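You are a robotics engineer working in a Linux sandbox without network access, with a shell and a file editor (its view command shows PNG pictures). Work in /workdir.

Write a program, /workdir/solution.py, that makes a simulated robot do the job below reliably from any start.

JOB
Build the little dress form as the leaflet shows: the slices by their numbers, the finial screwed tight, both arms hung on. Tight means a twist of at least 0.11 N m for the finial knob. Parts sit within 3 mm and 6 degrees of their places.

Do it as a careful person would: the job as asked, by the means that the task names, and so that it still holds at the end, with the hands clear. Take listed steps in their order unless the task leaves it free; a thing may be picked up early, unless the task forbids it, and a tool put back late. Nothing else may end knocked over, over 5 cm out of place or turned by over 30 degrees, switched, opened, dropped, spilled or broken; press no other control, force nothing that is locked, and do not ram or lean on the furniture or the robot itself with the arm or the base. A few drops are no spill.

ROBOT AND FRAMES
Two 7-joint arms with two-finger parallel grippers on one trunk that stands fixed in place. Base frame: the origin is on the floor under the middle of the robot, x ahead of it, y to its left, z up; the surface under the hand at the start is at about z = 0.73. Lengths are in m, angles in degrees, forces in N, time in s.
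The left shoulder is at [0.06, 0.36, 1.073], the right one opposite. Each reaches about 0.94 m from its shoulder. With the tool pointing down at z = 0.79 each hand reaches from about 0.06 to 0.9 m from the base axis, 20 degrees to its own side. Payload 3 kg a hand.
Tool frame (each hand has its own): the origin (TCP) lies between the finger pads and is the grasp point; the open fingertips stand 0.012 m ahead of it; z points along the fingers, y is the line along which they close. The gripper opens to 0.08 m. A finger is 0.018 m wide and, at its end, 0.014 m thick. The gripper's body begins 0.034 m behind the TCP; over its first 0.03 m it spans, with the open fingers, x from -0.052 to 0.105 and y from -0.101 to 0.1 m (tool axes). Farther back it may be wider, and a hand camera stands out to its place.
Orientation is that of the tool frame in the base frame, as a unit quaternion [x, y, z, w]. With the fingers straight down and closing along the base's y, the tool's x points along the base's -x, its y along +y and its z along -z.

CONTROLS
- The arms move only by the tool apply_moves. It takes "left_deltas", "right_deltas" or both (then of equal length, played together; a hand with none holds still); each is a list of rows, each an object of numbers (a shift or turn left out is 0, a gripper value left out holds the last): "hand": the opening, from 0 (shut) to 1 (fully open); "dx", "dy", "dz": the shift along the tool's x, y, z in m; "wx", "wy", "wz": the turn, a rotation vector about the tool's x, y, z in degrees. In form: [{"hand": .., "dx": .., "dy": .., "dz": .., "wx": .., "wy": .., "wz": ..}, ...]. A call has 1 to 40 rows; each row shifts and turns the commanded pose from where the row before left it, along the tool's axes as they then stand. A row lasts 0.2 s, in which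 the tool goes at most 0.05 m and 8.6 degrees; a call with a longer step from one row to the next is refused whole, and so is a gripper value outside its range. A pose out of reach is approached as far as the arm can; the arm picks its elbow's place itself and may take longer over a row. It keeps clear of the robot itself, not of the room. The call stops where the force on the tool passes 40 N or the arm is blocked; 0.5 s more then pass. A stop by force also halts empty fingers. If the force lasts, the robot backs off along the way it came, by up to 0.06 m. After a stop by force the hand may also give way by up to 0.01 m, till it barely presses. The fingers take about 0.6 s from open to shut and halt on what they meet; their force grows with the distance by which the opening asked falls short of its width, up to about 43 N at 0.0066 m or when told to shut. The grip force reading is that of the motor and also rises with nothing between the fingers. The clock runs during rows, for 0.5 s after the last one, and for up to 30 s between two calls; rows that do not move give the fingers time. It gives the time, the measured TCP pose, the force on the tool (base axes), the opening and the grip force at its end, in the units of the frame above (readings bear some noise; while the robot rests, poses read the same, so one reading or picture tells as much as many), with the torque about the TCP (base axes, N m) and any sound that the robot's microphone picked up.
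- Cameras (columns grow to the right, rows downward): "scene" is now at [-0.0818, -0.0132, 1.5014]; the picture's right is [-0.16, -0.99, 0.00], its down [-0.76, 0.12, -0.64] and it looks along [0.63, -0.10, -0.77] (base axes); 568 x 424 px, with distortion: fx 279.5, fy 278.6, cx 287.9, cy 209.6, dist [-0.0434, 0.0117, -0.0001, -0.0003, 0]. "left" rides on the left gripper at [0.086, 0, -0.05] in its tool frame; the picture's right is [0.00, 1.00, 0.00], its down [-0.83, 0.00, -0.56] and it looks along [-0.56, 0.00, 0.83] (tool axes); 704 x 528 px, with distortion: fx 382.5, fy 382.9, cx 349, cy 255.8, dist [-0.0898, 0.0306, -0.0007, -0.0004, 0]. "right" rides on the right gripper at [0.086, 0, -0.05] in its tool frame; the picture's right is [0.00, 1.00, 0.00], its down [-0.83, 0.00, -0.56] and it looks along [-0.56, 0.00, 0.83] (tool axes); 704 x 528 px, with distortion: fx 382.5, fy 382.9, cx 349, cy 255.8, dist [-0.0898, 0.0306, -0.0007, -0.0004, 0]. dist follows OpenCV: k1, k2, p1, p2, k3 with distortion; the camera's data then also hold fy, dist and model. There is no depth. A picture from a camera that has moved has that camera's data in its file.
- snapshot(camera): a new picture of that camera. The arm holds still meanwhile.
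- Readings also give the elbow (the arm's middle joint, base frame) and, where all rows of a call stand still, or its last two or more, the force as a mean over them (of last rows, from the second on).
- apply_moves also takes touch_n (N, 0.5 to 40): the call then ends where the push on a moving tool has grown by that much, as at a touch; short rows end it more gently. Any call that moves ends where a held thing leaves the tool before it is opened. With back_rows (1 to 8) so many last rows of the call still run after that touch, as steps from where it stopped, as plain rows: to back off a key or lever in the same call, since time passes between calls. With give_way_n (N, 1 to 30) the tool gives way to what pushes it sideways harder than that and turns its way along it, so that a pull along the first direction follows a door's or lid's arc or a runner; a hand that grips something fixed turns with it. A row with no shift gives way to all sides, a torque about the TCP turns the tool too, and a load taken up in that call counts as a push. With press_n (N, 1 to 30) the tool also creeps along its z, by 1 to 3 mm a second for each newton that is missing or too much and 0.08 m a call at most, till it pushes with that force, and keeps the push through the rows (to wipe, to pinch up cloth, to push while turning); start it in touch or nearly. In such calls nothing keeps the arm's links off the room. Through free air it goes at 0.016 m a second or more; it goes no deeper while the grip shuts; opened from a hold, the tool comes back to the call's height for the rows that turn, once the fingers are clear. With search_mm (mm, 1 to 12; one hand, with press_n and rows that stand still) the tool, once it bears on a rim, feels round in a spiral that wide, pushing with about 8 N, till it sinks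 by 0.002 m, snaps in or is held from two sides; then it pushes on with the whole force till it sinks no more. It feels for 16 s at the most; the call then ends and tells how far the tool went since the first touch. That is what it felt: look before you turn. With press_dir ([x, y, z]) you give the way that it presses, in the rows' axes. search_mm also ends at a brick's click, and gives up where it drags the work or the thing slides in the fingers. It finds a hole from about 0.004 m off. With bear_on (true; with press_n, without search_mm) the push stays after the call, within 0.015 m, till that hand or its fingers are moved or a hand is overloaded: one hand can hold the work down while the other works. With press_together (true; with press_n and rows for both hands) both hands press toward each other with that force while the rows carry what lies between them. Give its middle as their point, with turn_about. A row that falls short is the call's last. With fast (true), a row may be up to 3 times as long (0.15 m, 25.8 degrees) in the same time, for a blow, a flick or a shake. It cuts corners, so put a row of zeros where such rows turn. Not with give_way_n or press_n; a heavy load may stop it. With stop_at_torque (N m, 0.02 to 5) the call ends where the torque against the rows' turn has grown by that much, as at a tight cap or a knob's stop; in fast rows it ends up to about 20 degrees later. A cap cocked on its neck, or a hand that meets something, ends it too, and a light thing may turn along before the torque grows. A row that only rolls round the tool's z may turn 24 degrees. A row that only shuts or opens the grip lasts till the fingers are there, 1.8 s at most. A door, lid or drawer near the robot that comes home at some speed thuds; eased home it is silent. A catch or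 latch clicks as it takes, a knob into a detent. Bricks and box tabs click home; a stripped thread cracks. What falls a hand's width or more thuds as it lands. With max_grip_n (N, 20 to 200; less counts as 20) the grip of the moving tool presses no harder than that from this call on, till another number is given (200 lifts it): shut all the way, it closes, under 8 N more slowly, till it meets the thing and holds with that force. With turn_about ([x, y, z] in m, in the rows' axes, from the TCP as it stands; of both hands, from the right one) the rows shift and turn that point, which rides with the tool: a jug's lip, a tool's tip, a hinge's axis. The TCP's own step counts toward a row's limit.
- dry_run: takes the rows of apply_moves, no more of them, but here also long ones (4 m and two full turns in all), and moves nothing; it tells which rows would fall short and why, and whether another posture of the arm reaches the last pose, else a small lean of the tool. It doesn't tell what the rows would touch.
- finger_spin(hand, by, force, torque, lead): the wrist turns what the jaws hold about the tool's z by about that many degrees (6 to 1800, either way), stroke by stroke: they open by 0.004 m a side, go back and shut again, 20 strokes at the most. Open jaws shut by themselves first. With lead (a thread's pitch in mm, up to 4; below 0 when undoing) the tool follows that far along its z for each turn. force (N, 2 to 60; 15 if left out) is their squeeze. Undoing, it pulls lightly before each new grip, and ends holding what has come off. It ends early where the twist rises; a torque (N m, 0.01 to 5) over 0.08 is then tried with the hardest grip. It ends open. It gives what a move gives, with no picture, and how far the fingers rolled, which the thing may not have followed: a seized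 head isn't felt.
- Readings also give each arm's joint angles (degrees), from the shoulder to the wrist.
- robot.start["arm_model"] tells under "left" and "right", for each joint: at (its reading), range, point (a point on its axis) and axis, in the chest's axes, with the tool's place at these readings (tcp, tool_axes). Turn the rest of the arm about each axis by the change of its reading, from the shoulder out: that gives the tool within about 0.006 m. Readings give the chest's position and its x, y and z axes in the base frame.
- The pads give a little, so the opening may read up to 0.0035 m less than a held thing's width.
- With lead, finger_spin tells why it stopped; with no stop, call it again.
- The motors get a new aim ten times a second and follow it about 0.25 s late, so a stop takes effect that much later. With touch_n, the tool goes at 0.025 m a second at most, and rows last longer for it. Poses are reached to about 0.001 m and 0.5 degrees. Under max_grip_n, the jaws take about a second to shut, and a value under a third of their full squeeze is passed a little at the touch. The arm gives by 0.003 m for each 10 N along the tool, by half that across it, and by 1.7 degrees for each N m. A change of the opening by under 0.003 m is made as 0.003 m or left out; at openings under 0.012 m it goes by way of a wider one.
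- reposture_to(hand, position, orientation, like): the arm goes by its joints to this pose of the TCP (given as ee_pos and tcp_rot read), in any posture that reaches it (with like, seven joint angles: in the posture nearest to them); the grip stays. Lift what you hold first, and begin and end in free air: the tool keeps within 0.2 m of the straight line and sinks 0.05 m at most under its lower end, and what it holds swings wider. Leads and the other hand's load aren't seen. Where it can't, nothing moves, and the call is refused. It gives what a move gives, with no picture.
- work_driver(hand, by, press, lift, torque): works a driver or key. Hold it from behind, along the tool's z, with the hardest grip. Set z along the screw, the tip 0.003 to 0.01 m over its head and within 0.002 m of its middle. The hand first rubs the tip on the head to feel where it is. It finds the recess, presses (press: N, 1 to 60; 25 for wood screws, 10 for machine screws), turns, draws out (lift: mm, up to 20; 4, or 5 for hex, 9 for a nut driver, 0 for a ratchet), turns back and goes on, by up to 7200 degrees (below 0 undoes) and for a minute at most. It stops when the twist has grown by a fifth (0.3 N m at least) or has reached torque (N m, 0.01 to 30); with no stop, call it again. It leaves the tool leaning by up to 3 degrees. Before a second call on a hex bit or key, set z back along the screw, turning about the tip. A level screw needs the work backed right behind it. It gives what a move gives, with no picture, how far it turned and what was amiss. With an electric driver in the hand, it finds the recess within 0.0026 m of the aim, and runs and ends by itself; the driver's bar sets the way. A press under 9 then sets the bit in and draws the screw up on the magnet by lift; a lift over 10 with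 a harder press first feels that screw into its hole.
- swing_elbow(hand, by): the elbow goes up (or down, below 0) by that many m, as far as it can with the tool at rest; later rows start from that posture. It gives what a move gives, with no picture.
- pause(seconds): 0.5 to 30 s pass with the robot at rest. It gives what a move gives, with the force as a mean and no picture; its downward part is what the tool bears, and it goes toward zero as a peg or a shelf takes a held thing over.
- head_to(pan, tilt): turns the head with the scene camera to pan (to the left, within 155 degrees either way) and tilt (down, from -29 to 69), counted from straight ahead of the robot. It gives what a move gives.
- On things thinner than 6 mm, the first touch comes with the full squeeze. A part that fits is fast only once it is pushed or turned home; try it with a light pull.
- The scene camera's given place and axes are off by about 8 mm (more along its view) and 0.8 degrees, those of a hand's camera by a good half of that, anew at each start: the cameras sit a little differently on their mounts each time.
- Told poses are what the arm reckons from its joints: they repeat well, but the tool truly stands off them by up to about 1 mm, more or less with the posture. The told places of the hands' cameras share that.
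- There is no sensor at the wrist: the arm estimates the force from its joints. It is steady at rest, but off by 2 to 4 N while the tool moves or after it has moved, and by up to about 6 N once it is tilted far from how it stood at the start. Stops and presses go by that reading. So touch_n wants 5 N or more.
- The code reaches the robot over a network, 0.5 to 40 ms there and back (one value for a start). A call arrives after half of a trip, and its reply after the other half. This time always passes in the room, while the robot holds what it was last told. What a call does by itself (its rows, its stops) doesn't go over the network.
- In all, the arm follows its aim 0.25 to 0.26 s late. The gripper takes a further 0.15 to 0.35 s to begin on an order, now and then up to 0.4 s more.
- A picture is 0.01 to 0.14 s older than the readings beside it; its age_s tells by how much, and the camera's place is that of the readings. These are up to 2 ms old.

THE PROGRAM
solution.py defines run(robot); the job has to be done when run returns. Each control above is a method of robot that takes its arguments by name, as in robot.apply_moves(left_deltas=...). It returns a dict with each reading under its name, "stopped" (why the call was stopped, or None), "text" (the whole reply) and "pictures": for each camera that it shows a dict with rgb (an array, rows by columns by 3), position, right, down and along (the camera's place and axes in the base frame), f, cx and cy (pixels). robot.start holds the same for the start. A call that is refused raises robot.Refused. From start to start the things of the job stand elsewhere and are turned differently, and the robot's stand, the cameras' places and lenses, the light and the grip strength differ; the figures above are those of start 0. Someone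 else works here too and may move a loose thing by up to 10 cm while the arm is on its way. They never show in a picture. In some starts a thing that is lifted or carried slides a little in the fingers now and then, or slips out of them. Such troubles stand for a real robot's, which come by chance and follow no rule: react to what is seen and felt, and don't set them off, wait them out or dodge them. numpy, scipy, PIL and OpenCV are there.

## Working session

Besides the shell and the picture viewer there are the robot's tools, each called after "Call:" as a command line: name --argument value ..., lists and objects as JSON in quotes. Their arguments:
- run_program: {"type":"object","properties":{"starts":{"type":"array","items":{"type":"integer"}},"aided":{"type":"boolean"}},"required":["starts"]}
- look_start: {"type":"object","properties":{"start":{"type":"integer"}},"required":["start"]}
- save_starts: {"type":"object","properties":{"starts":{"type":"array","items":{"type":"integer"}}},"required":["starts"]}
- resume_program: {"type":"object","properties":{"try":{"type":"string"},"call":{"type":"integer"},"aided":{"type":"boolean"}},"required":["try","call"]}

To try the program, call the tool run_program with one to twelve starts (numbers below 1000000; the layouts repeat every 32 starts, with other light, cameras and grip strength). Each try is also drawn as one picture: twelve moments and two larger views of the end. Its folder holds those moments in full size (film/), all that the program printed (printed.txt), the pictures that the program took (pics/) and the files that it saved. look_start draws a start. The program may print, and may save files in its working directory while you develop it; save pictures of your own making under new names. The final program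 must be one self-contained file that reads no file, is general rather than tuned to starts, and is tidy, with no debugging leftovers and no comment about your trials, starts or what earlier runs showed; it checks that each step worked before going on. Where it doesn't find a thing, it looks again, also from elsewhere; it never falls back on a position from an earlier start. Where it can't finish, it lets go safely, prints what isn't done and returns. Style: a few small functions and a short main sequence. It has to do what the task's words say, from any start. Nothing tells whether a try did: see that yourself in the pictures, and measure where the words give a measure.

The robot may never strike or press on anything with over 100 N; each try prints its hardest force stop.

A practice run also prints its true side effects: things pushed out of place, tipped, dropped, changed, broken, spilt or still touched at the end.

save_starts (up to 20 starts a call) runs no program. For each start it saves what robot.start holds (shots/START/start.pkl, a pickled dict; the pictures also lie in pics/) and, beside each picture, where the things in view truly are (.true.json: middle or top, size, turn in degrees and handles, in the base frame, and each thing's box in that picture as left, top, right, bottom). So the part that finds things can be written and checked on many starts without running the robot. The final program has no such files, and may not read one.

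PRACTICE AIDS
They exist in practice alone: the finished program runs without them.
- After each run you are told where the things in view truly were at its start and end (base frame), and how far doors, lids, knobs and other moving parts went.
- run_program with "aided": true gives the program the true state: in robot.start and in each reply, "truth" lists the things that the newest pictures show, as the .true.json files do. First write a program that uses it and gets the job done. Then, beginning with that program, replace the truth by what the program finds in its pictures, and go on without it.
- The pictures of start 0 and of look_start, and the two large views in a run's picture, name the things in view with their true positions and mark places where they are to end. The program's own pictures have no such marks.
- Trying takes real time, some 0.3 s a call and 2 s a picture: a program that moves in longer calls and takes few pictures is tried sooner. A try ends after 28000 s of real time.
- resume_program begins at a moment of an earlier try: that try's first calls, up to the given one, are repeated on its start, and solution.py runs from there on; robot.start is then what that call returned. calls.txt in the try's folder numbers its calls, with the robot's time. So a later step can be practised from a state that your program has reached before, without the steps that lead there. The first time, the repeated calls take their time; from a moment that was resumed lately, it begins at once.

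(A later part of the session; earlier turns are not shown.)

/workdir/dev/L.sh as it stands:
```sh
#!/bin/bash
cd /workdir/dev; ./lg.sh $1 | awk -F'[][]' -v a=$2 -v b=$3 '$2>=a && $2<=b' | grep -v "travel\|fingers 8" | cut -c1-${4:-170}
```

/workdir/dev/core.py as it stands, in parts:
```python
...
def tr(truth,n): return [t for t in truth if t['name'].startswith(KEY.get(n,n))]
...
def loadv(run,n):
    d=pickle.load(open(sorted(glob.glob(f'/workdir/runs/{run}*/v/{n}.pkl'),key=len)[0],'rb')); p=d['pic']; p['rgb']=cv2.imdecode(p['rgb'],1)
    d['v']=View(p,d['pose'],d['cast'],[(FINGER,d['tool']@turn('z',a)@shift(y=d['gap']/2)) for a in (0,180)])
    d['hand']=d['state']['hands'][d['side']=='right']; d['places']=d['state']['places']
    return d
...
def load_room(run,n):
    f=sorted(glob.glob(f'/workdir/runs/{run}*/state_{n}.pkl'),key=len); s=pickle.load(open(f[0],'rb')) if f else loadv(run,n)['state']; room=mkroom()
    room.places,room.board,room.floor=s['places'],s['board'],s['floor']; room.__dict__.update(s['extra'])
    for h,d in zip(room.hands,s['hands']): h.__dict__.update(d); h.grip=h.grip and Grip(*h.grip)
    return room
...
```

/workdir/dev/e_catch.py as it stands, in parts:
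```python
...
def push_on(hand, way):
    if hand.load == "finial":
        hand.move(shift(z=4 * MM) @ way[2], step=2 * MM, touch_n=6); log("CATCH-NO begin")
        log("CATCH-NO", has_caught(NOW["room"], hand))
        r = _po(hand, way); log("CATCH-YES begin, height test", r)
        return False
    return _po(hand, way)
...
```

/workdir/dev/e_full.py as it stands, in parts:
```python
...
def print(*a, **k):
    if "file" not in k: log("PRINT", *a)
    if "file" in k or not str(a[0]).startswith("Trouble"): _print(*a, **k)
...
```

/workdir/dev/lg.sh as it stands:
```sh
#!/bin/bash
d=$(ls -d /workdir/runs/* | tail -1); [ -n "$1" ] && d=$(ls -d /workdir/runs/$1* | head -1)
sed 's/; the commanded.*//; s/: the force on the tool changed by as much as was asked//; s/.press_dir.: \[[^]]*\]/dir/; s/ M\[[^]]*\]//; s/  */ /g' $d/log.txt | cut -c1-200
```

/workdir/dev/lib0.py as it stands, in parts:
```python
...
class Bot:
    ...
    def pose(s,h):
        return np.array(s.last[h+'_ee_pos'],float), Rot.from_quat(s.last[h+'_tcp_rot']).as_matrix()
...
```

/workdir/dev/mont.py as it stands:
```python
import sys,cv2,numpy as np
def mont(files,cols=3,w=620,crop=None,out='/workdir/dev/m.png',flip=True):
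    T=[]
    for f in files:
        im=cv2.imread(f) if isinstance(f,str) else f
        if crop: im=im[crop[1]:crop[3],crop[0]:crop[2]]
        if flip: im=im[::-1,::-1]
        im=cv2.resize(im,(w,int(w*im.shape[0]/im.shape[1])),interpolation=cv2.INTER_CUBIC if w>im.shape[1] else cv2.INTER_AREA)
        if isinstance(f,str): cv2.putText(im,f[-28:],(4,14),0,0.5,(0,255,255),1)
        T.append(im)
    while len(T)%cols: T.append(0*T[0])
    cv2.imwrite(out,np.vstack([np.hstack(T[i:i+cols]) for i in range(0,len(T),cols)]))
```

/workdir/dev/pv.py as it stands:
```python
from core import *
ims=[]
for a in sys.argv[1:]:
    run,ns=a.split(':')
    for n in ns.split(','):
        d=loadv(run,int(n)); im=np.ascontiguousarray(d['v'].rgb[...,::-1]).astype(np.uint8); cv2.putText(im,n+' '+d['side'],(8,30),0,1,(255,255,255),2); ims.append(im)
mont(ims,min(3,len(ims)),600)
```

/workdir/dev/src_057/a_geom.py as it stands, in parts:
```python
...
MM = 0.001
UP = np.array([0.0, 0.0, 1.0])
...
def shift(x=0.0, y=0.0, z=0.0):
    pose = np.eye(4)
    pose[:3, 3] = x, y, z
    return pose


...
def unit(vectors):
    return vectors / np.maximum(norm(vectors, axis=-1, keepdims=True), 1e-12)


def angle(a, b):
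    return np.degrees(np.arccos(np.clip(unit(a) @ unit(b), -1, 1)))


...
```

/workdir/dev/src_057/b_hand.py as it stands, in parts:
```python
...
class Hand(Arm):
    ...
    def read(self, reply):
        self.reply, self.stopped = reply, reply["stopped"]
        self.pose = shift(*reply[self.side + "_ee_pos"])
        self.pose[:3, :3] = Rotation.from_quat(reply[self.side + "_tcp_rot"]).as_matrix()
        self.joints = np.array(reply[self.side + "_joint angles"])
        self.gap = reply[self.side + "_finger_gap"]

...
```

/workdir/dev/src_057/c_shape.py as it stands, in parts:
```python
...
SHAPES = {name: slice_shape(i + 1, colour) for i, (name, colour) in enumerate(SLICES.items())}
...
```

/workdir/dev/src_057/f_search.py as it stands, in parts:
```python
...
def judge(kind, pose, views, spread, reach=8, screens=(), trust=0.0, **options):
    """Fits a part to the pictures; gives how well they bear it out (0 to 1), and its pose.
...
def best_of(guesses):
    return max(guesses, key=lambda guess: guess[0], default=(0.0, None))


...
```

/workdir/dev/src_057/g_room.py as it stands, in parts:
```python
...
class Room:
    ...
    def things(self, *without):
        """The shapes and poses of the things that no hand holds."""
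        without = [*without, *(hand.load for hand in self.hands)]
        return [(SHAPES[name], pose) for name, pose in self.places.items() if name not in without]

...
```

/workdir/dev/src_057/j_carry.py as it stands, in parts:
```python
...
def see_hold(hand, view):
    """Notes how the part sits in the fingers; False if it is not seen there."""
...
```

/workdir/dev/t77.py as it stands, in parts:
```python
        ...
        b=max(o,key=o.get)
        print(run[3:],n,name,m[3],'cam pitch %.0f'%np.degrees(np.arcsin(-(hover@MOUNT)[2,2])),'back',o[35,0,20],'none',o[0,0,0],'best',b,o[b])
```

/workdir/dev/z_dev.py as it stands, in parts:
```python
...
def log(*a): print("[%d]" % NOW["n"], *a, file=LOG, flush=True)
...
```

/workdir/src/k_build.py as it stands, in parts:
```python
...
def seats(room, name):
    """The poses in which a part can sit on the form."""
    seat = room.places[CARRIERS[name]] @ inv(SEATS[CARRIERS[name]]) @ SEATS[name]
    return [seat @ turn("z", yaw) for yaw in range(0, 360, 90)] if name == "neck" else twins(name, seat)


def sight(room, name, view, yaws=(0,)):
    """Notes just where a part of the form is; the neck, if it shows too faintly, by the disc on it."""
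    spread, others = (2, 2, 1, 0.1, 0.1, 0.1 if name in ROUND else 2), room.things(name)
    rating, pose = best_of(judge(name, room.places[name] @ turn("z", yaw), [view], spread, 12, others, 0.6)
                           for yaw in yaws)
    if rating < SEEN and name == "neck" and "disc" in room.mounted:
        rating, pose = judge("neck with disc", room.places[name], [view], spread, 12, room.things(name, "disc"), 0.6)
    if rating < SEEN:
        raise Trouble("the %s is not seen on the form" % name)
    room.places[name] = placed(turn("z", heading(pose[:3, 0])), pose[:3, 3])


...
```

View /workdir/dev/m.png

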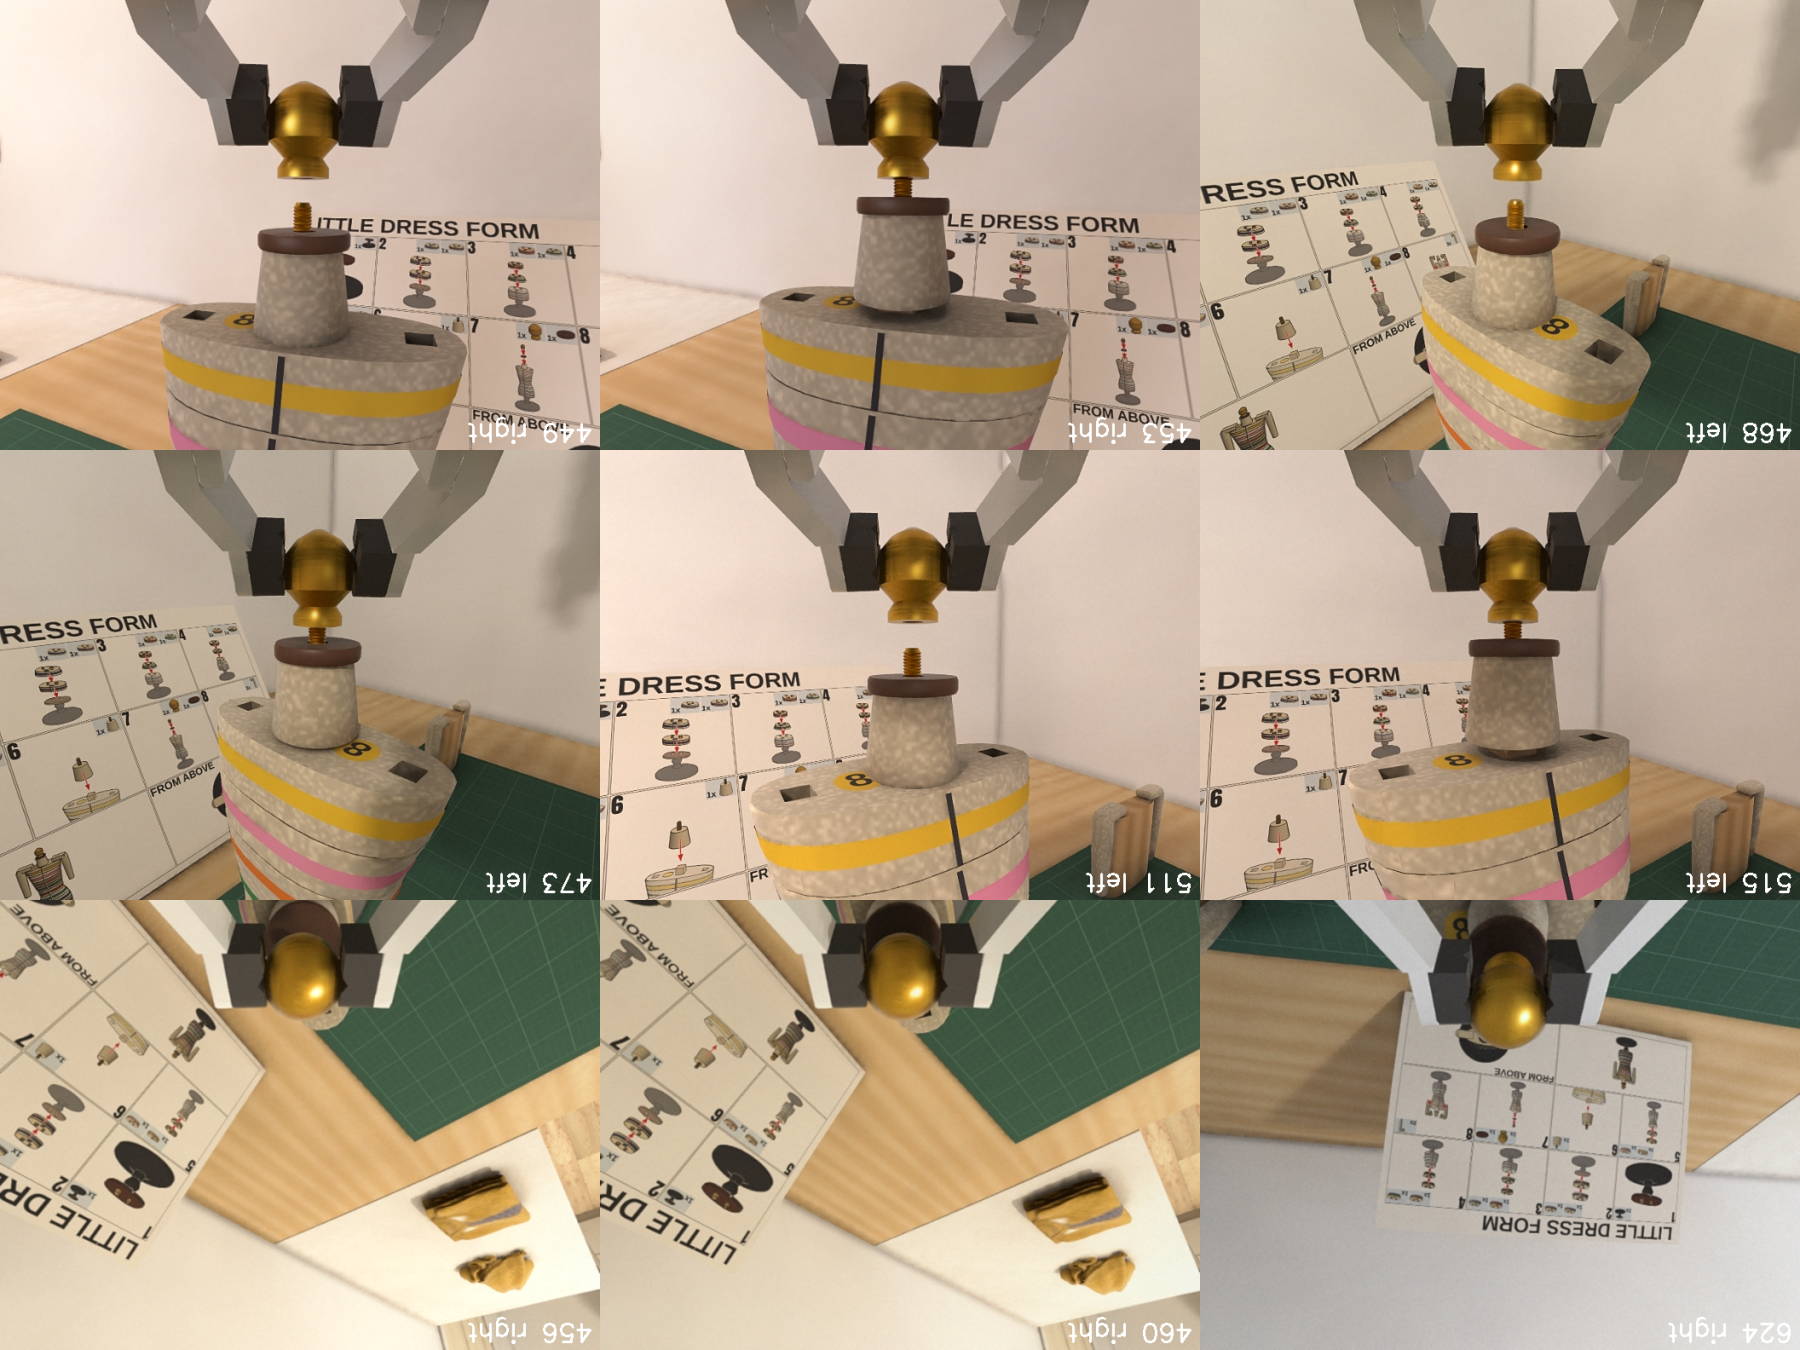

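```bash
cd /workdir/dev; cat > t120.py <<'E'
from core import *
import re
for s in (210,214,220,218,300,301,302,303,304,305,306,307):
    L=open(f'/workdir/runs/058_start{s}/log.txt').read()
    ns=sorted({int(m) for m in re.findall(r'\[(\d+)\]   judge neck with disc',L[L.index('CATCH-NO begin'):])})[:2]
    for tag,n in zip(('NO ','YES'),ns):
        d=loadv(f'058_start{s}',n); room=load_room(f'058_start{s}',n); h=room.hands[d['side']=='right']; v=d['v']
        see_hold(h,v); neck=room.places['neck']; others=room.things('neck','disc')
        r=[judge('neck with disc',shift(z=z*MM)@neck,[v],(1,1,.5,.1,.1,.1),6,others,.6) for z in range(-1,10)]
        t=tr(d['truth'],'neck')
        fin=((h.pose@h.hold)-seats(room,'finial')[0])[2,3]*1e3
        print(s,tag,np.array([x[0] for x in r]),'best z %.1f'%((best_of(r)[1]-neck)[2,3]*1e3),'true %s'%(t and round(t[0]['centre'][2]*1e3-(neck[2,3]+SHAPES['neck'].middle[2])*1e3,1)),'finial %.1f'%fin,'cam pitch %.0f'%angle(unit(neck[:3,3]+.028*UP-v.pose[:3,3]),-UP))
E
python3 t120.py
```

```text
210 NO  [0.54 0.54 0.53 0.16 0.15 0.31 0.32 0.32 0.11 0.1  0.1 ] best z 0.1 true 0.2 finial 11.0 cam pitch 88
210 YES [0.08 0.17 0.16 0.18 0.24 0.59 0.6  0.6  0.21 0.14 0.26] best z 4.9 true 5.2 finial 5.1 cam pitch 92
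214 NO  [0.23 0.48 0.48 0.47 0.19 0.14 0.17 0.16 0.12 0.14 0.1 ] best z 0.6 true -0.1 finial 11.1 cam pitch 82
214 YES [0.25 0.24 0.18 0.21 0.61 0.62 0.63 0.61 0.24 0.33 0.33] best z 4.5 true 4.9 finial 4.5 cam pitch 86
220 NO  [0.57 0.54 0.5  0.49 0.52 0.3  0.33 0.32 0.3  0.15 0.15] best z -0.9 true 1.1 finial 11.2 cam pitch 27
220 YES [0.14 0.13 0.21 0.21 0.32 0.34 0.35 0.33 0.3  0.43 0.46] best z 9.0 true 5.1 finial 4.7 cam pitch 27
218 NO  [0.66 0.68 0.65 0.62 0.58 0.54 0.52 0.54 0.6  0.6  0.53] best z -0.1 true -0.3 finial 10.9 cam pitch 13
218 YES [0.51 0.49 0.5  0.52 0.53 0.55 0.56 0.56 0.53 0.51 0.49] best z 5.0 true 7.7 finial 5.3 cam pitch 14
300 NO  [0.31 0.48 0.49 0.19 0.18 0.18 0.18 0.16 0.11 0.1  0.08] best z 0.0 true -0.2 finial 11.3 cam pitch 96
300 YES [0.14 0.17 0.15 0.19 0.22 0.32 0.55 0.56 0.26 0.19 0.18] best z 5.3 true 5.8 finial 5.6 cam pitch 100
301 NO  [0.51 0.51 0.5  0.17 0.16 0.26 0.26 0.26 0.09 0.11 0.08] best z 0.1 true -0.3 finial 11.1 cam pitch 90
301 YES [0.12 0.19 0.14 0.17 0.27 0.56 0.56 0.56 0.23 0.16 0.22] best z 5.0 true 4.7 finial 5.3 cam pitch 94
302 NO  [0.34 0.63 0.62 0.62 0.13 0.2  0.19 0.18 0.15 0.08 0.07] best z 0.2 true -0.7 finial 11.0 cam pitch 95
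302 YES [0.15 0.14 0.2  0.27 0.28 0.49 0.49 0.49 0.2  0.17 0.12] best z 4.5 true 4.3 finial 4.7 cam pitch 99
303 NO  [0.44 0.45 0.44 0.43 0.16 0.14 0.13 0.15 0.11 0.09 0.09] best z 0.4 true -0.1 finial 11.4 cam pitch 73
303 YES [0.07 0.12 0.17 0.51 0.53 0.18 0.08 0.11 0.1  0.08 0.1 ] best z 2.7 true 1.9 finial 2.7 cam pitch 78
304 NO  [0.73 0.75 0.75 0.71 0.59 0.21 0.2  0.23 0.21 0.14 0.14] best z 0.3 true 0.0 finial 11.4 cam pitch 119
304 YES [0.19 0.18 0.29 0.28 0.23 0.66 0.62 0.37 0.33 0.27 0.2 ] best z 3.6 true 4.0 finial 9.9 cam pitch 124
305 NO  [0.43 0.44 0.44 0.43 0.12 0.14 0.15 0.15 0.12 0.13 0.09] best z 0.1 true -0.3 finial 11.0 cam pitch 85
305 YES [0.11 0.1  0.18 0.17 0.17 0.18 0.25 0.55 0.55 0.56 0.18] best z 6.9 true 6.7 finial 7.1 cam pitch 87
306 NO  [0.58 0.58 0.56 0.53 0.1  0.16 0.16 0.11 0.11 0.12 0.14] best z -0.1 true 0.2 finial 11.4 cam pitch 85
306 YES [0.15 0.27 0.26 0.2  0.16 0.58 0.6  0.61 0.19 0.13 0.3 ] best z 5.2 true 6.2 finial 5.4 cam pitch 88
307 NO  [0.55 0.69 0.71 0.71 0.69 0.66 0.64 0.61 0.58 0.55 0.51] best z 2.0 true -0.8 finial 11.2 cam pitch 19
307 YES [0.16 0.32 0.37 0.37 0.34 0.46 0.52 0.53 0.54 0.53 0.55] best z 9.1 true 7.2 finial 6.0 cam pitch 20
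```

```bash
cd /workdir/dev; ./L.sh 058_start307 500 582 200 | grep -v "judge"; 
```

```text
[500] move l {} err [ 0.35 0.71 -0.1 -0.04 -0.08 -0.15] F[-1.6 -2.1 2.2] gap 27.8/20
[502] SLACK (array([-1. , -0.6, -0. ]), np.float64(3.4))
[503] move l {} err [-0.47 0.08 -0. 0.07 0.05 0.12] F[-1.1 -0.4 2.1] gap 27.8/19
[505] SLACK (array([ 0.1, 0.1, -0. ]), np.float64(2.5))
[506] fingers 44 {} F[-1.3 -1.5 0.9] gap 43.7/0
[507] move l {} err [ 0.3 0.2 -0.2 0. 0. 0. ] F[-2.3 -1.7 0.7] gap 43.7/0
[507] TAKE first arm right w22 tilt -20 cost 0.96
[516] fingers 36 {} F[-3.4 -2.9 2.3] gap 38.1/0
[517] move r {} err [ 0.03 0.5 -0.42 0.03 0.09 -0.04] F[-3.4 -1.6 1.1] gap 35.2/0
[518] move r {'touch_n': 8} err [ 0.13 0.05 0.33 0.03 0.09 -0.04] F[-2.4 -1.2 2.1] gap 35.2/0
[519] fingers 0 {'max_grip_n': 30} F[-2.4 -1.3 2. ] gap 17.0/24
[520] move r {} err [ 0.13 -0.1 -0.32 0.03 0.09 -0.04] F[-2.1 -2.1 -1. ] gap 17.0/25
[522] hold [ 0.45 0.04 0.62 -0.19 -0.21 -0.1 ]
[526] hold [ 0.48 0.18 0.58 -0.02 -0.16 -0.01]
[532] move r {} err [ 0.06 0.23 -0.38 0.11 0.11 -0.17] F[-1.4 -4. -0.4] gap 17.0/24
[534] sidehold [ 2.45 0.21 0.95 -0.09 0.9 0. ]
[535] move r {} err [ 0.06 0.29 0.13 0.01 0.14 -0.07] F[-2.6 -0.9 -0.4] gap 17.0/24
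[537] sidehold [ 2.43 0.25 1.04 -0.14 0.62 0.08]
[543] move r {} err [ 0.11 0.26 -0.04 -0.26 0.01 -0.13] F[-2.7 -2. 0. ] gap 17.0/24
[544] apply_moves stopped in row 7 (right hand)
[544] move r {'touch_n': 6} err [-0.49 0.76 15.96 -0.34 0.08 -0.14] F[-1.5 0.6 4.7] gap 17.0/25
[545] apply_moves the right tool went since the first touch: [0.0002, 0.0052, -0.0117] | stopped in row 4 (right hand): it sank and bears again, or is held from two sides
[545] move r {'press_n': 10, 'search_mm': 2, dir} err [ 0. 0. 0. -0. -0. 0.] F[-3.9 0.5 4. ] gap 17.0/24
[545] HEIGHT [0.2 6.3 0.8]
[546] fingers 36 {} F[-2.7 -1.8 0.3] gap 35.9/0
[547] move r {} err [ 0.31 -1.19 -2.64 -0.34 0.06 -0.3 ] F[-1.6 -1.8 -1.2] gap 35.9/0
[555] refit first arm 0.13 s 1.000 [ 5.07 6.56 13.16 -0.73 16.51 9.34] T [ 3.1 16.1 -2.1] yaw 9.7 tilt 16.5/22
[558] refit first arm 0.55 s 1.000 [ 5.48 -8.93 13.62 -21.83 -3.5 1.88] T [ 3.5 0.6 -1.6] yaw 2.9 tilt 22.1/22
[558] SEATED first arm False
[558] PRINT Trouble: the first arm did not go into its place
[560] HUNT first arm
[578] PRINT Trouble: the shoulder is not seen on the form
```

```bash
cd /workdir/dev; ./L.sh 058_start307 519 580 200 | grep "judge\|refit\|search" | awk '{k=$1" "$2" "$3; c[k]++; if (c[k]<=5) print}' | head -70; python3 pv.py 058_start307:526,534,537,555,558,578
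```

```text
[522] judge first arm 0.72 [ 0.21 0.12 -0.38 -0.18 -0.05 0.12] T [-0.1 -0.5 -0.5] yaw -0.1 tilt 3.7/3
[526] judge first arm 0.47 [ 0.04 0.08 0.03 0.02 0.15 -0.14] T [-0.2 0.6 -0.5] yaw -0.3 tilt 0.1/1
[526] judge shoulder 0.34 [-2.27 5.95 -0.59 -0.01 -0. 0.01] T [-1.9 7.5 -0.6] yaw -3.2 tilt 0.0/0
[534] judge first arm 0.70 [-0.11 0.95 0.94 1.04 0.13 0.01] T [0.2 1.4 0.3] yaw -0.3 tilt 1.2/1
[534] judge first arm 0.35 [-0.72 3.79 -1.91 3.23 0.63 0.02] T [ 0.7 -1.5 -1.1] yaw -0.3 tilt 4.6/1
[534] judge first arm 0.70 [ 1.01 -4.89 1.58 -6.72 -1.37 0. ] T [0.2 1.4 0.3] yaw -0.3 tilt 1.3/1
[534] judge first arm 0.13 [-0.23 1.29 -4.85 -1.72 -0.32 -0.01] T [ 2.2 -9.5 -1.7] yaw -0.3 tilt 17.6/1
[534] judge first arm 0.14 [ 0.34 -1.72 -1.46 1.21 0.26 0.02] T [-1.6 10.5 -2.5] yaw -0.4 tilt 17.4/1
[534] judge shoulder 0.39 [ 0.27 -1.56 2.04 -0.01 0.01 -0. ] T [-1.6 5.9 1.5] yaw -3.2 tilt 0.0/0
[537] judge first arm 0.67 [ 0.44 -1.91 1.96 -0.27 -0.12 -0.06] T [0.4 1. 0.4] yaw -0.3 tilt 0.3/0
[537] judge first arm 0.65 [-0.68 3.93 0.73 7.49 1.36 -0.05] T [0.4 0.9 0.4] yaw -0.3 tilt 0.4/0
[537] judge first arm 0.62 [ 1.58 -7.86 2.38 -8.04 -1.6 -0.07] T [0.4 1. 0.4] yaw -0.3 tilt 0.2/0
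[537] judge first arm 0.20 [ 0.1 -0.53 -2.79 -1.65 -0.31 -0. ] T [ 2.3 -9.2 -1.1] yaw -0.2 tilt 17.6/0
[537] judge first arm 0.16 [-0.62 3.12 -5.08 1.84 0.36 0.02] T [-2.9 18. -6.6] yaw -0.3 tilt 17.9/0
[537] judge shoulder 0.40 [ 0.3 -1.68 2.01 -0.01 0.01 -0. ] T [-1.5 5.8 1.4] yaw -3.2 tilt 0.0/0
[545] move r {'press_n': 10, 'search_mm': 2, dir} err [ 0. 0. 0. -0. -0. 0.] F[-3.9 0.5 4. ] gap 17.0/24
[549] judge first arm 0.08 [-0.05 -0.38 -0.56 -0.03 -1.44 -3.2 ] T [-13.3 31.1 26.8] yaw -2.5 tilt 1.5/22
[549] judge first arm 0.22 [-0.3 2.82 0.15 0.63 1.41 3.67] T [ 0.1 36.9 27.5] yaw 4.3 tilt 1.4/22
[555] refit first arm 0.13 s 1.000 [ 5.07 6.56 13.16 -0.73 16.51 9.34] T [ 3.1 16.1 -2.1] yaw 9.7 tilt 16.5/22
[558] refit first arm 0.55 s 1.000 [ 5.48 -8.93 13.62 -21.83 -3.5 1.88] T [ 3.5 0.6 -1.6] yaw 2.9 tilt 22.1/22
[570] judge first arm 0.55 [-2.65 1.26 0.3 0.57 -1. -1.64] T [ 0.9 1.9 -1.3] yaw 0.9 tilt 21.7/22
[570] judge first arm 0.19 [-3.24 0.4 0.11 0.29 -2.26 -3.21] T [ 5.5 3.7 -2.2] yaw 30.9 tilt 22.3/22
[570] judge first arm 0.14 [-2.62 0.22 -0.12 0.31 -0.75 -0.14] T [ 9.4 8.1 -4. ] yaw 64.3 tilt 21.9/22
[570] judge first arm 0.17 [-3.17 -0.22 -0.23 0.42 -0.28 3.06] T [ 9.1 13.2 -6.3] yaw 95.6 tilt 21.7/22
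[570] judge first arm 0.19 [-2.53 -0.16 0.33 1.05 -1.25 -1.15] T [ 7.1 18.1 -7.9] yaw 119.6 tilt 21.3/22
[578] judge shoulder 0.14 [-0.17 0.16 -0.77 -0. -0. 3.95] T [-3. 8.5 -1.3] yaw -19.2 tilt 0.0/0
[578] judge shoulder 0.13 [-0.68 -1.59 0.13 -0.02 -0. 1.21] T [-3.5 6.7 -0.4] yaw -17.0 tilt 0.0/0
[578] judge shoulder 0.16 [ 2.54 -0.38 -1.37 -0.01 0.01 -0.52] T [-0.3 8. -1.9] yaw -13.7 tilt 0.0/0
[578] judge shoulder 0.18 [ 2.67 0.6 0.28 0.01 0.01 -1.1 ] T [-0.2 9. -0.3] yaw -9.3 tilt 0.0/0
[578] judge shoulder 0.23 [ 1.55 0.29 1.72 0. 0.01 -1.39] T [-1.3 8.8 1.2] yaw -4.5 tilt 0.0/0
```

View /workdir/dev/m.png

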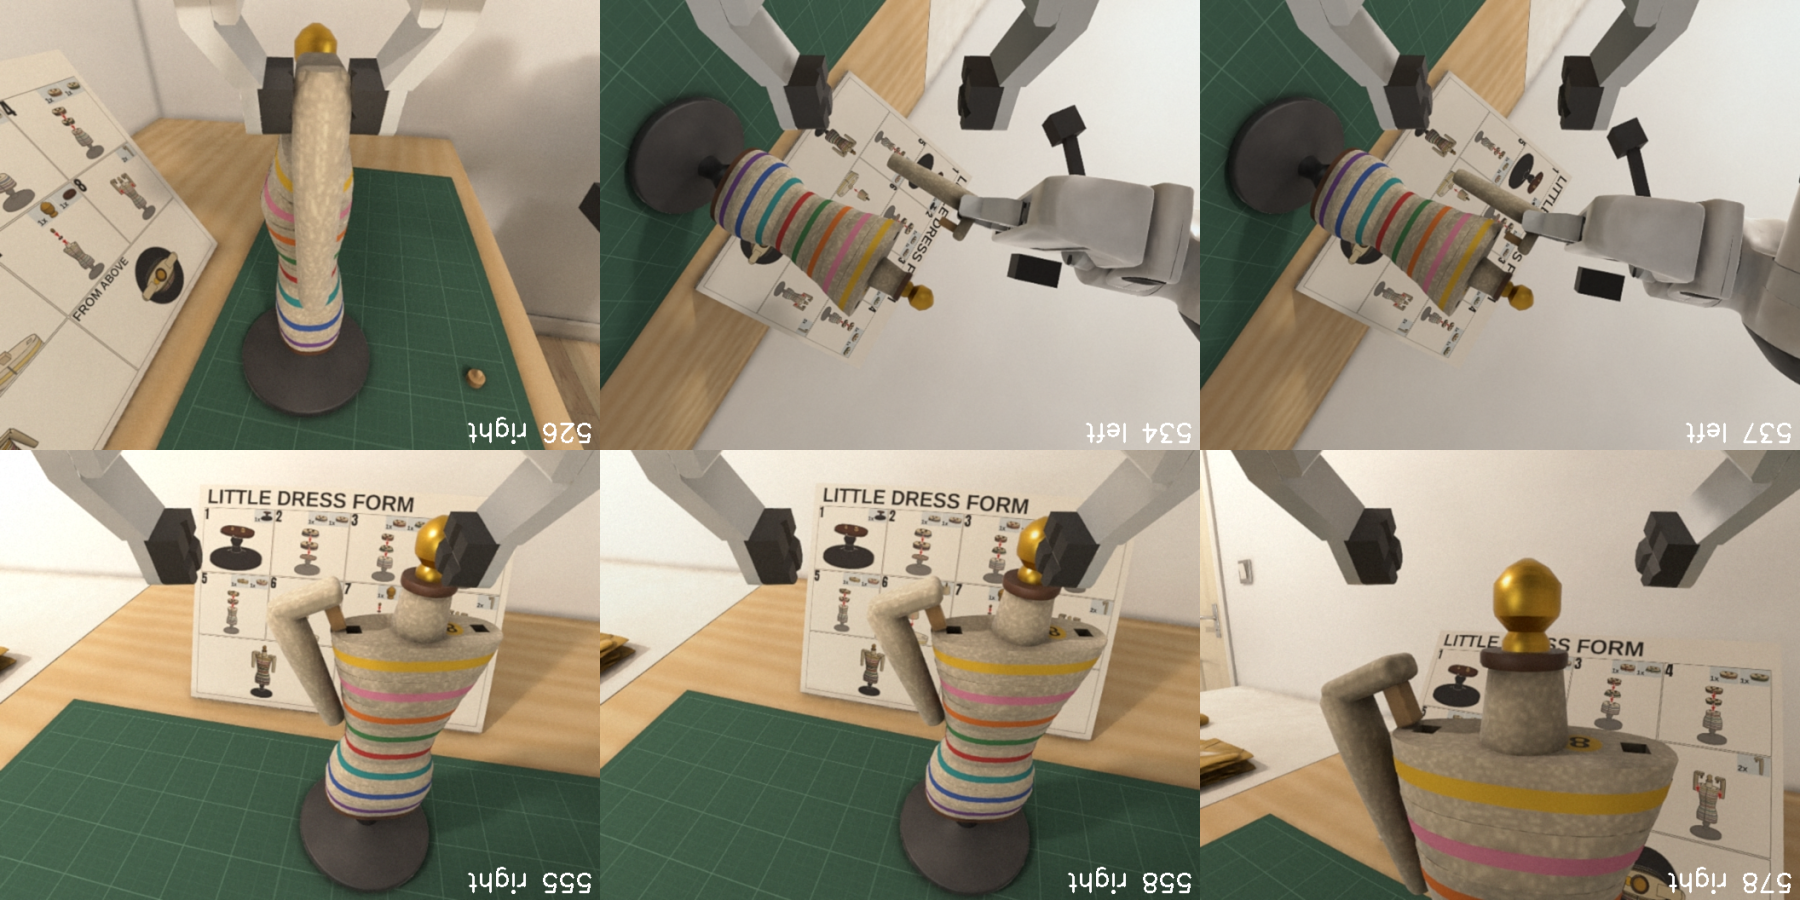

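```bash
cd /workdir; tail -n 45 runs/057_start214/calls.txt | tr '\n' ';'; echo; for d in runs/05[68]_start*; do awk -v d=$d '/TAKE (first|second) arm/{p=1;k=0} p&&/judge shoulder/{k++; if(k<=3) printf "%s %s %s | ", (k==1?d:""), $4, substr($0,index($0,"T [")); if(k==3){print ""; p=0}}' $d/log.txt; done | sed 's/tilt [0-9.]*\/[0-9]*//g; s/runs\///' | cut -c1-170
```

```text
656 1113.9 s snapshot;657 1115.5 s apply_moves;658 1116.5 s pause;659 1116.5 s snapshot;660 1119.5 s reposture_to;661 1121.3 s reposture_to;662 1123.1 s reposture_to;663 1124.8 s reposture_to;664 1126.0 s apply_moves;665 1129.1 s apply_moves;666 1130.2 s apply_moves;667 1132.1 s apply_moves;668 1133.1 s pause;669 1133.2 s snapshot;670 1134.6 s apply_moves;671 1136.5 s reposture_to;672 1138.2 s reposture_to;673 1140.0 s reposture_to;674 1141.0 s pause;675 1141.0 s snapshot;676 1146.2 s apply_moves;677 1148.3 s reposture_to;678 1150.4 s reposture_to;679 1152.3 s reposture_to;680 1153.3 s pause;681 1153.3 s snapshot;682 1156.4 s apply_moves;683 1157.3 s apply_moves;684 1160.0 s apply_moves;685 1161.6 s apply_moves;686 1162.5 s apply_moves;687 1163.5 s pause;688 1163.5 s snapshot;689 1164.8 s apply_moves;690 1165.8 s pause;691 1165.8 s snapshot;692 1167.0 s apply_moves;693 1168.0 s pause;694 1168.1 s snapshot;695 1169.5 s apply_moves;696 1171.2 s apply_moves;697 1172.4 s apply_moves;698 1173.1 s apply_moves;699 1175.3 s reposture_to;700 1177.2 s reposture_to;
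056_start172 0.45 T [ 0.  -0.5  0.5] yaw 0.4  |  0.51 T [-0.2 -0.3  0.2] yaw 0.4  |  0.52 T [-0.2 -0.3  0.2] yaw 0.4  | 
056_start172 0.55 T [ 0.1 -0.2  0.1] yaw -0.7  |  0.54 T [ 0.1 -0.2  0.3] yaw -0.7  |  0.56 T [ 0.1 -0.3  0.4] yaw -0.7  | 
056_start173 0.40 T [ 0.4 -0.3  0.9] yaw 0.2  |  0.70 T [ 0.3 -0.   0.3] yaw 0.2  |  0.73 T [ 0.3 -0.1  0.3] yaw 0.2  | 
056_start173 0.60 T [-0.1  1.1  0.3] yaw -0.1  |  0.58 T [0.3 0.1 1.3] yaw -0.1  |  0.58 T [0.3 0.2 1.3] yaw -0.1  | 
056_start174 0.51 T [ 0.2 -0.6 -0.4] yaw -0.5  |  0.63 T [ 0.2 -0.8 -0.1] yaw -0.5  |  0.62 T [ 0.1 -0.9 -0.1] yaw -0.5  | 
056_start174 0.52 T [ 1.3 -0.5  0.8] yaw -0.9  |  0.62 T [ 1.1 -1.  -0.1] yaw -0.9  |  0.64 T [ 1.1 -0.9 -0.1] yaw -0.9  | 
056_start175 0.61 T [ 0.6 -0.5  0.4] yaw -0.5  |  0.57 T [ 0.3 -0.5 -0.1] yaw -0.5  |  0.61 T [ 0.2 -0.5 -0.1] yaw -0.5  | 
056_start175 0.49 T [ 0.1 -0.7  0.6] yaw -0.4  |  0.65 T [ 0.5 -0.7  0.4] yaw -0.4  |  0.65 T [ 0.4 -0.7  0.3] yaw -0.4  | 
056_start181 0.40 T [-0.1 -0.6  1. ] yaw -0.5  |  0.66 T [-0.1 -0.5  0.7] yaw -0.5  |  0.65 T [-0.  -0.6  0.8] yaw -0.5  | 
056_start181 0.41 T [0.1 1.7 0.9] yaw -0.2  |  0.51 T [ 0.4  1.  -0.2] yaw -0.2  |  0.50 T [ 0.4  0.9 -0.2] yaw -0.2  | 
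056_start183 0.48 T [ 0.3 -0.2  0.5] yaw 0.4  |  0.68 T [ 0.1 -0.1  0.3] yaw 0.4  |  0.72 T [ 0.1 -0.   0.3] yaw 0.4  | 
056_start183 0.41 T [-0.5 -0.   0.5] yaw -0.5  |  0.65 T [-0.4 -0.1 -0.1] yaw -0.5  |  0.64 T [-0.4 -0.1 -0. ] yaw -0.5  | 
056_start185 0.47 T [-0.  -0.2  1.2] yaw 1.0  |  0.60 T [-0.2 -0.1  0.5] yaw 1.0  |  0.65 T [-0.2 -0.1  0.5] yaw 1.0  | 
056_start185 0.41 T [ 0.7 -0.6  1.2] yaw -0.8  |  0.57 T [-0.  -0.1  0.6] yaw -0.8  |  0.59 T [-0.  -0.1  0.6] yaw -0.8  | 
056_start196 0.39 T [ 0.8 -1.2  1.1] yaw 0.0  |  0.58 T [ 0.4 -0.5  0.2] yaw 0.0  |  0.58 T [ 0.4 -0.4  0.2] yaw 0.0  | 
056_start196 0.61 T [-0.2 -0.3  0.3] yaw 0.3  |  0.53 T [ 0.4 -1.4 -0.2] yaw 0.3  |  0.52 T [ 0.5 -1.5 -0.1] yaw 0.3  | 
056_start197 0.43 T [-0.2  0.4  1. ] yaw 0.2  |  0.70 T [-0.1  0.4  0.5] yaw 0.2  |  0.71 T [-0.1  0.3  0.5] yaw 0.2  | 
056_start197 0.60 T [-0.1  0.4  0.5] yaw -0.5  |  0.59 T [-0.1  0.4  0.3] yaw -0.5  |  0.59 T [-0.   0.3  0.3] yaw -0.5  | 
056_start198 0.46 T [ 0.3 -0.2  1.1] yaw 0.4  |  0.50 T [ 0.3 -0.1  0.5] yaw 0.4  |  0.52 T [ 0.3 -0.   0.6] yaw 0.4  | 
056_start198 0.49 T [1.1 0.8 1.5] yaw 0.1  |  0.51 T [1.  0.1 0.3] yaw 0.1  |  0.53 T [ 1.  -0.   0.1] yaw 0.1  | 
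056_start199 0.55 T [-0.  -0.8  0.4] yaw 0.2  |  0.60 T [ 0.  -0.5  0.5] yaw 0.2  |  0.59 T [ 0.  -0.5  0.6] yaw 0.2  | 
056_start199 0.43 T [-0.1  0.1  1. ] yaw 0.3  |  0.52 T [-0.1 -0.2  0.9] yaw 0.3  |  0.52 T [-0.1 -0.3  0.9] yaw 0.3  | 
056_start201 0.41 T [ 0.7 -1.3  0. ] yaw 0.0  |  0.57 T [-0.3  0.5  0.6] yaw 0.0  |  0.56 T [-0.3  0.5  0.5] yaw 0.0  | 
056_start201 0.52 T [-0.3 -0.3 -0. ] yaw 0.0  |  0.45 T [-0.5  0.2  0.6] yaw 0.0  |  0.46 T [-0.5  0.2  0.6] yaw 0.0  | 
058_start210 0.48 T [0.7 0.5 0.4] yaw -0.3  |  0.55 T [0.7 0.4 0.1] yaw -0.3  |  0.58 T [0.7 0.4 0.1] yaw -0.3  | 
058_start210 0.42 T [-0.4 -0.7  0. ] yaw 0.2  |  0.54 T [-0.4 -0.3  0.7] yaw 0.2  |  0.52 T [-0.4 -0.6  0.6] yaw 0.2  | 
058_start218 0.57 T [-0.1  0.6  0.4] yaw 0.5  |  0.49 T [-0.2  0.3  0.5] yaw 0.5  |  0.52 T [-0.2  0.4  0.5] yaw 0.5  | 
058_start218 0.55 T [-0.3 -0.2  0.4] yaw 0.3  |  0.59 T [-0.3 -0.2  0.9] yaw 0.3  |  0.59 T [-0.3 -0.3  0.7] yaw 0.3  | 
058_start220 0.46 T [-0.5  0.1  0.2] yaw 0.1  |  0.49 T [-0.9  1.1 -1. ] yaw 0.1  |  0.48 T [-0.9  1.1 -0.9] yaw 0.1  | 
058_start220 0.42 T [0.3 0.9 0.1] yaw -0.1  |  0.51 T [ 0.1  1.6 -0. ] yaw -0.1  |  0.51 T [0.1 1.6 0.1] yaw -0.1  | 
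058_start300 0.45 T [-0.  -0.4  0.6] yaw 0.7  |  0.56 T [ 0.3 -0.7  0.7] yaw 0.7  |  0.58 T [ 0.3 -0.7  0.7] yaw 0.7  | 
058_start300 0.44 T [-0.3  0.5  0.7] yaw 0.9  |  0.53 T [ 0.6 -0.3  1. ] yaw 0.9  |  0.56 T [ 0.6 -0.3  1. ] yaw 0.9  | 
058_start301 0.52 T [-0.3  0.3  0.6] yaw -0.3  |  0.59 T [-0.3  0.4  0.2] yaw -0.3  |  0.59 T [-0.3  0.4  0.2] yaw -0.3  | 
058_start301 0.49 T [-0.5 -0.   0.8] yaw -0.3  |  0.57 T [-0.5  0.   0.6] yaw -0.3  |  0.60 T [-0.5  0.1  0.6] yaw -0.3  | 
058_start302 0.48 T [ 0.6 -1.   1.8] yaw 0.3  |  0.62 T [ 0.8 -0.1 -0. ] yaw 0.3  |  0.63 T [ 0.8 -0.1  0.1] yaw 0.3  | 
058_start302 0.65 T [ 0.2 -2.3  0.2] yaw -0.3  |  0.52 T [ 0.5 -0.8  0. ] yaw -0.3  |  0.60 T [ 0.5 -0.8  0.1] yaw -0.3  | 
058_start304 0.43 T [0.3 0.5 0.4] yaw 0.6  |  0.53 T [0.5 0.3 0.8] yaw 0.6  |  0.53 T [0.5 0.3 0.8] yaw 0.6  | 
058_start304 0.46 T [ 0.6 -0.3  1. ] yaw 0.2  |  0.57 T [ 0.5 -0.3  0.8] yaw 0.2  |  0.58 T [ 0.6 -0.3  0.6] yaw 0.2  | 
058_start305 0.50 T [-0.5  0.5  0.9] yaw 0.6  |  0.63 T [0.1 0.3 0. ] yaw 0.6  |  0.65 T [0.1 0.3 0.1] yaw 0.6  | 
058_start305 0.49 T [ 1.1 -0.   1.2] yaw 0.1  |  0.50 T [0.4 0.2 0.4] yaw 0.1  |  0.54 T [0.2 0.2 0.4] yaw 0.1  | 
058_start307 0.34 T [-1.9  7.5 -0.6] yaw -3.2  |  0.39 T [-1.6  5.9  1.5] yaw -3.2  |  0.40 T [-1.5  5.8  1.4] yaw -3.2  | 
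```

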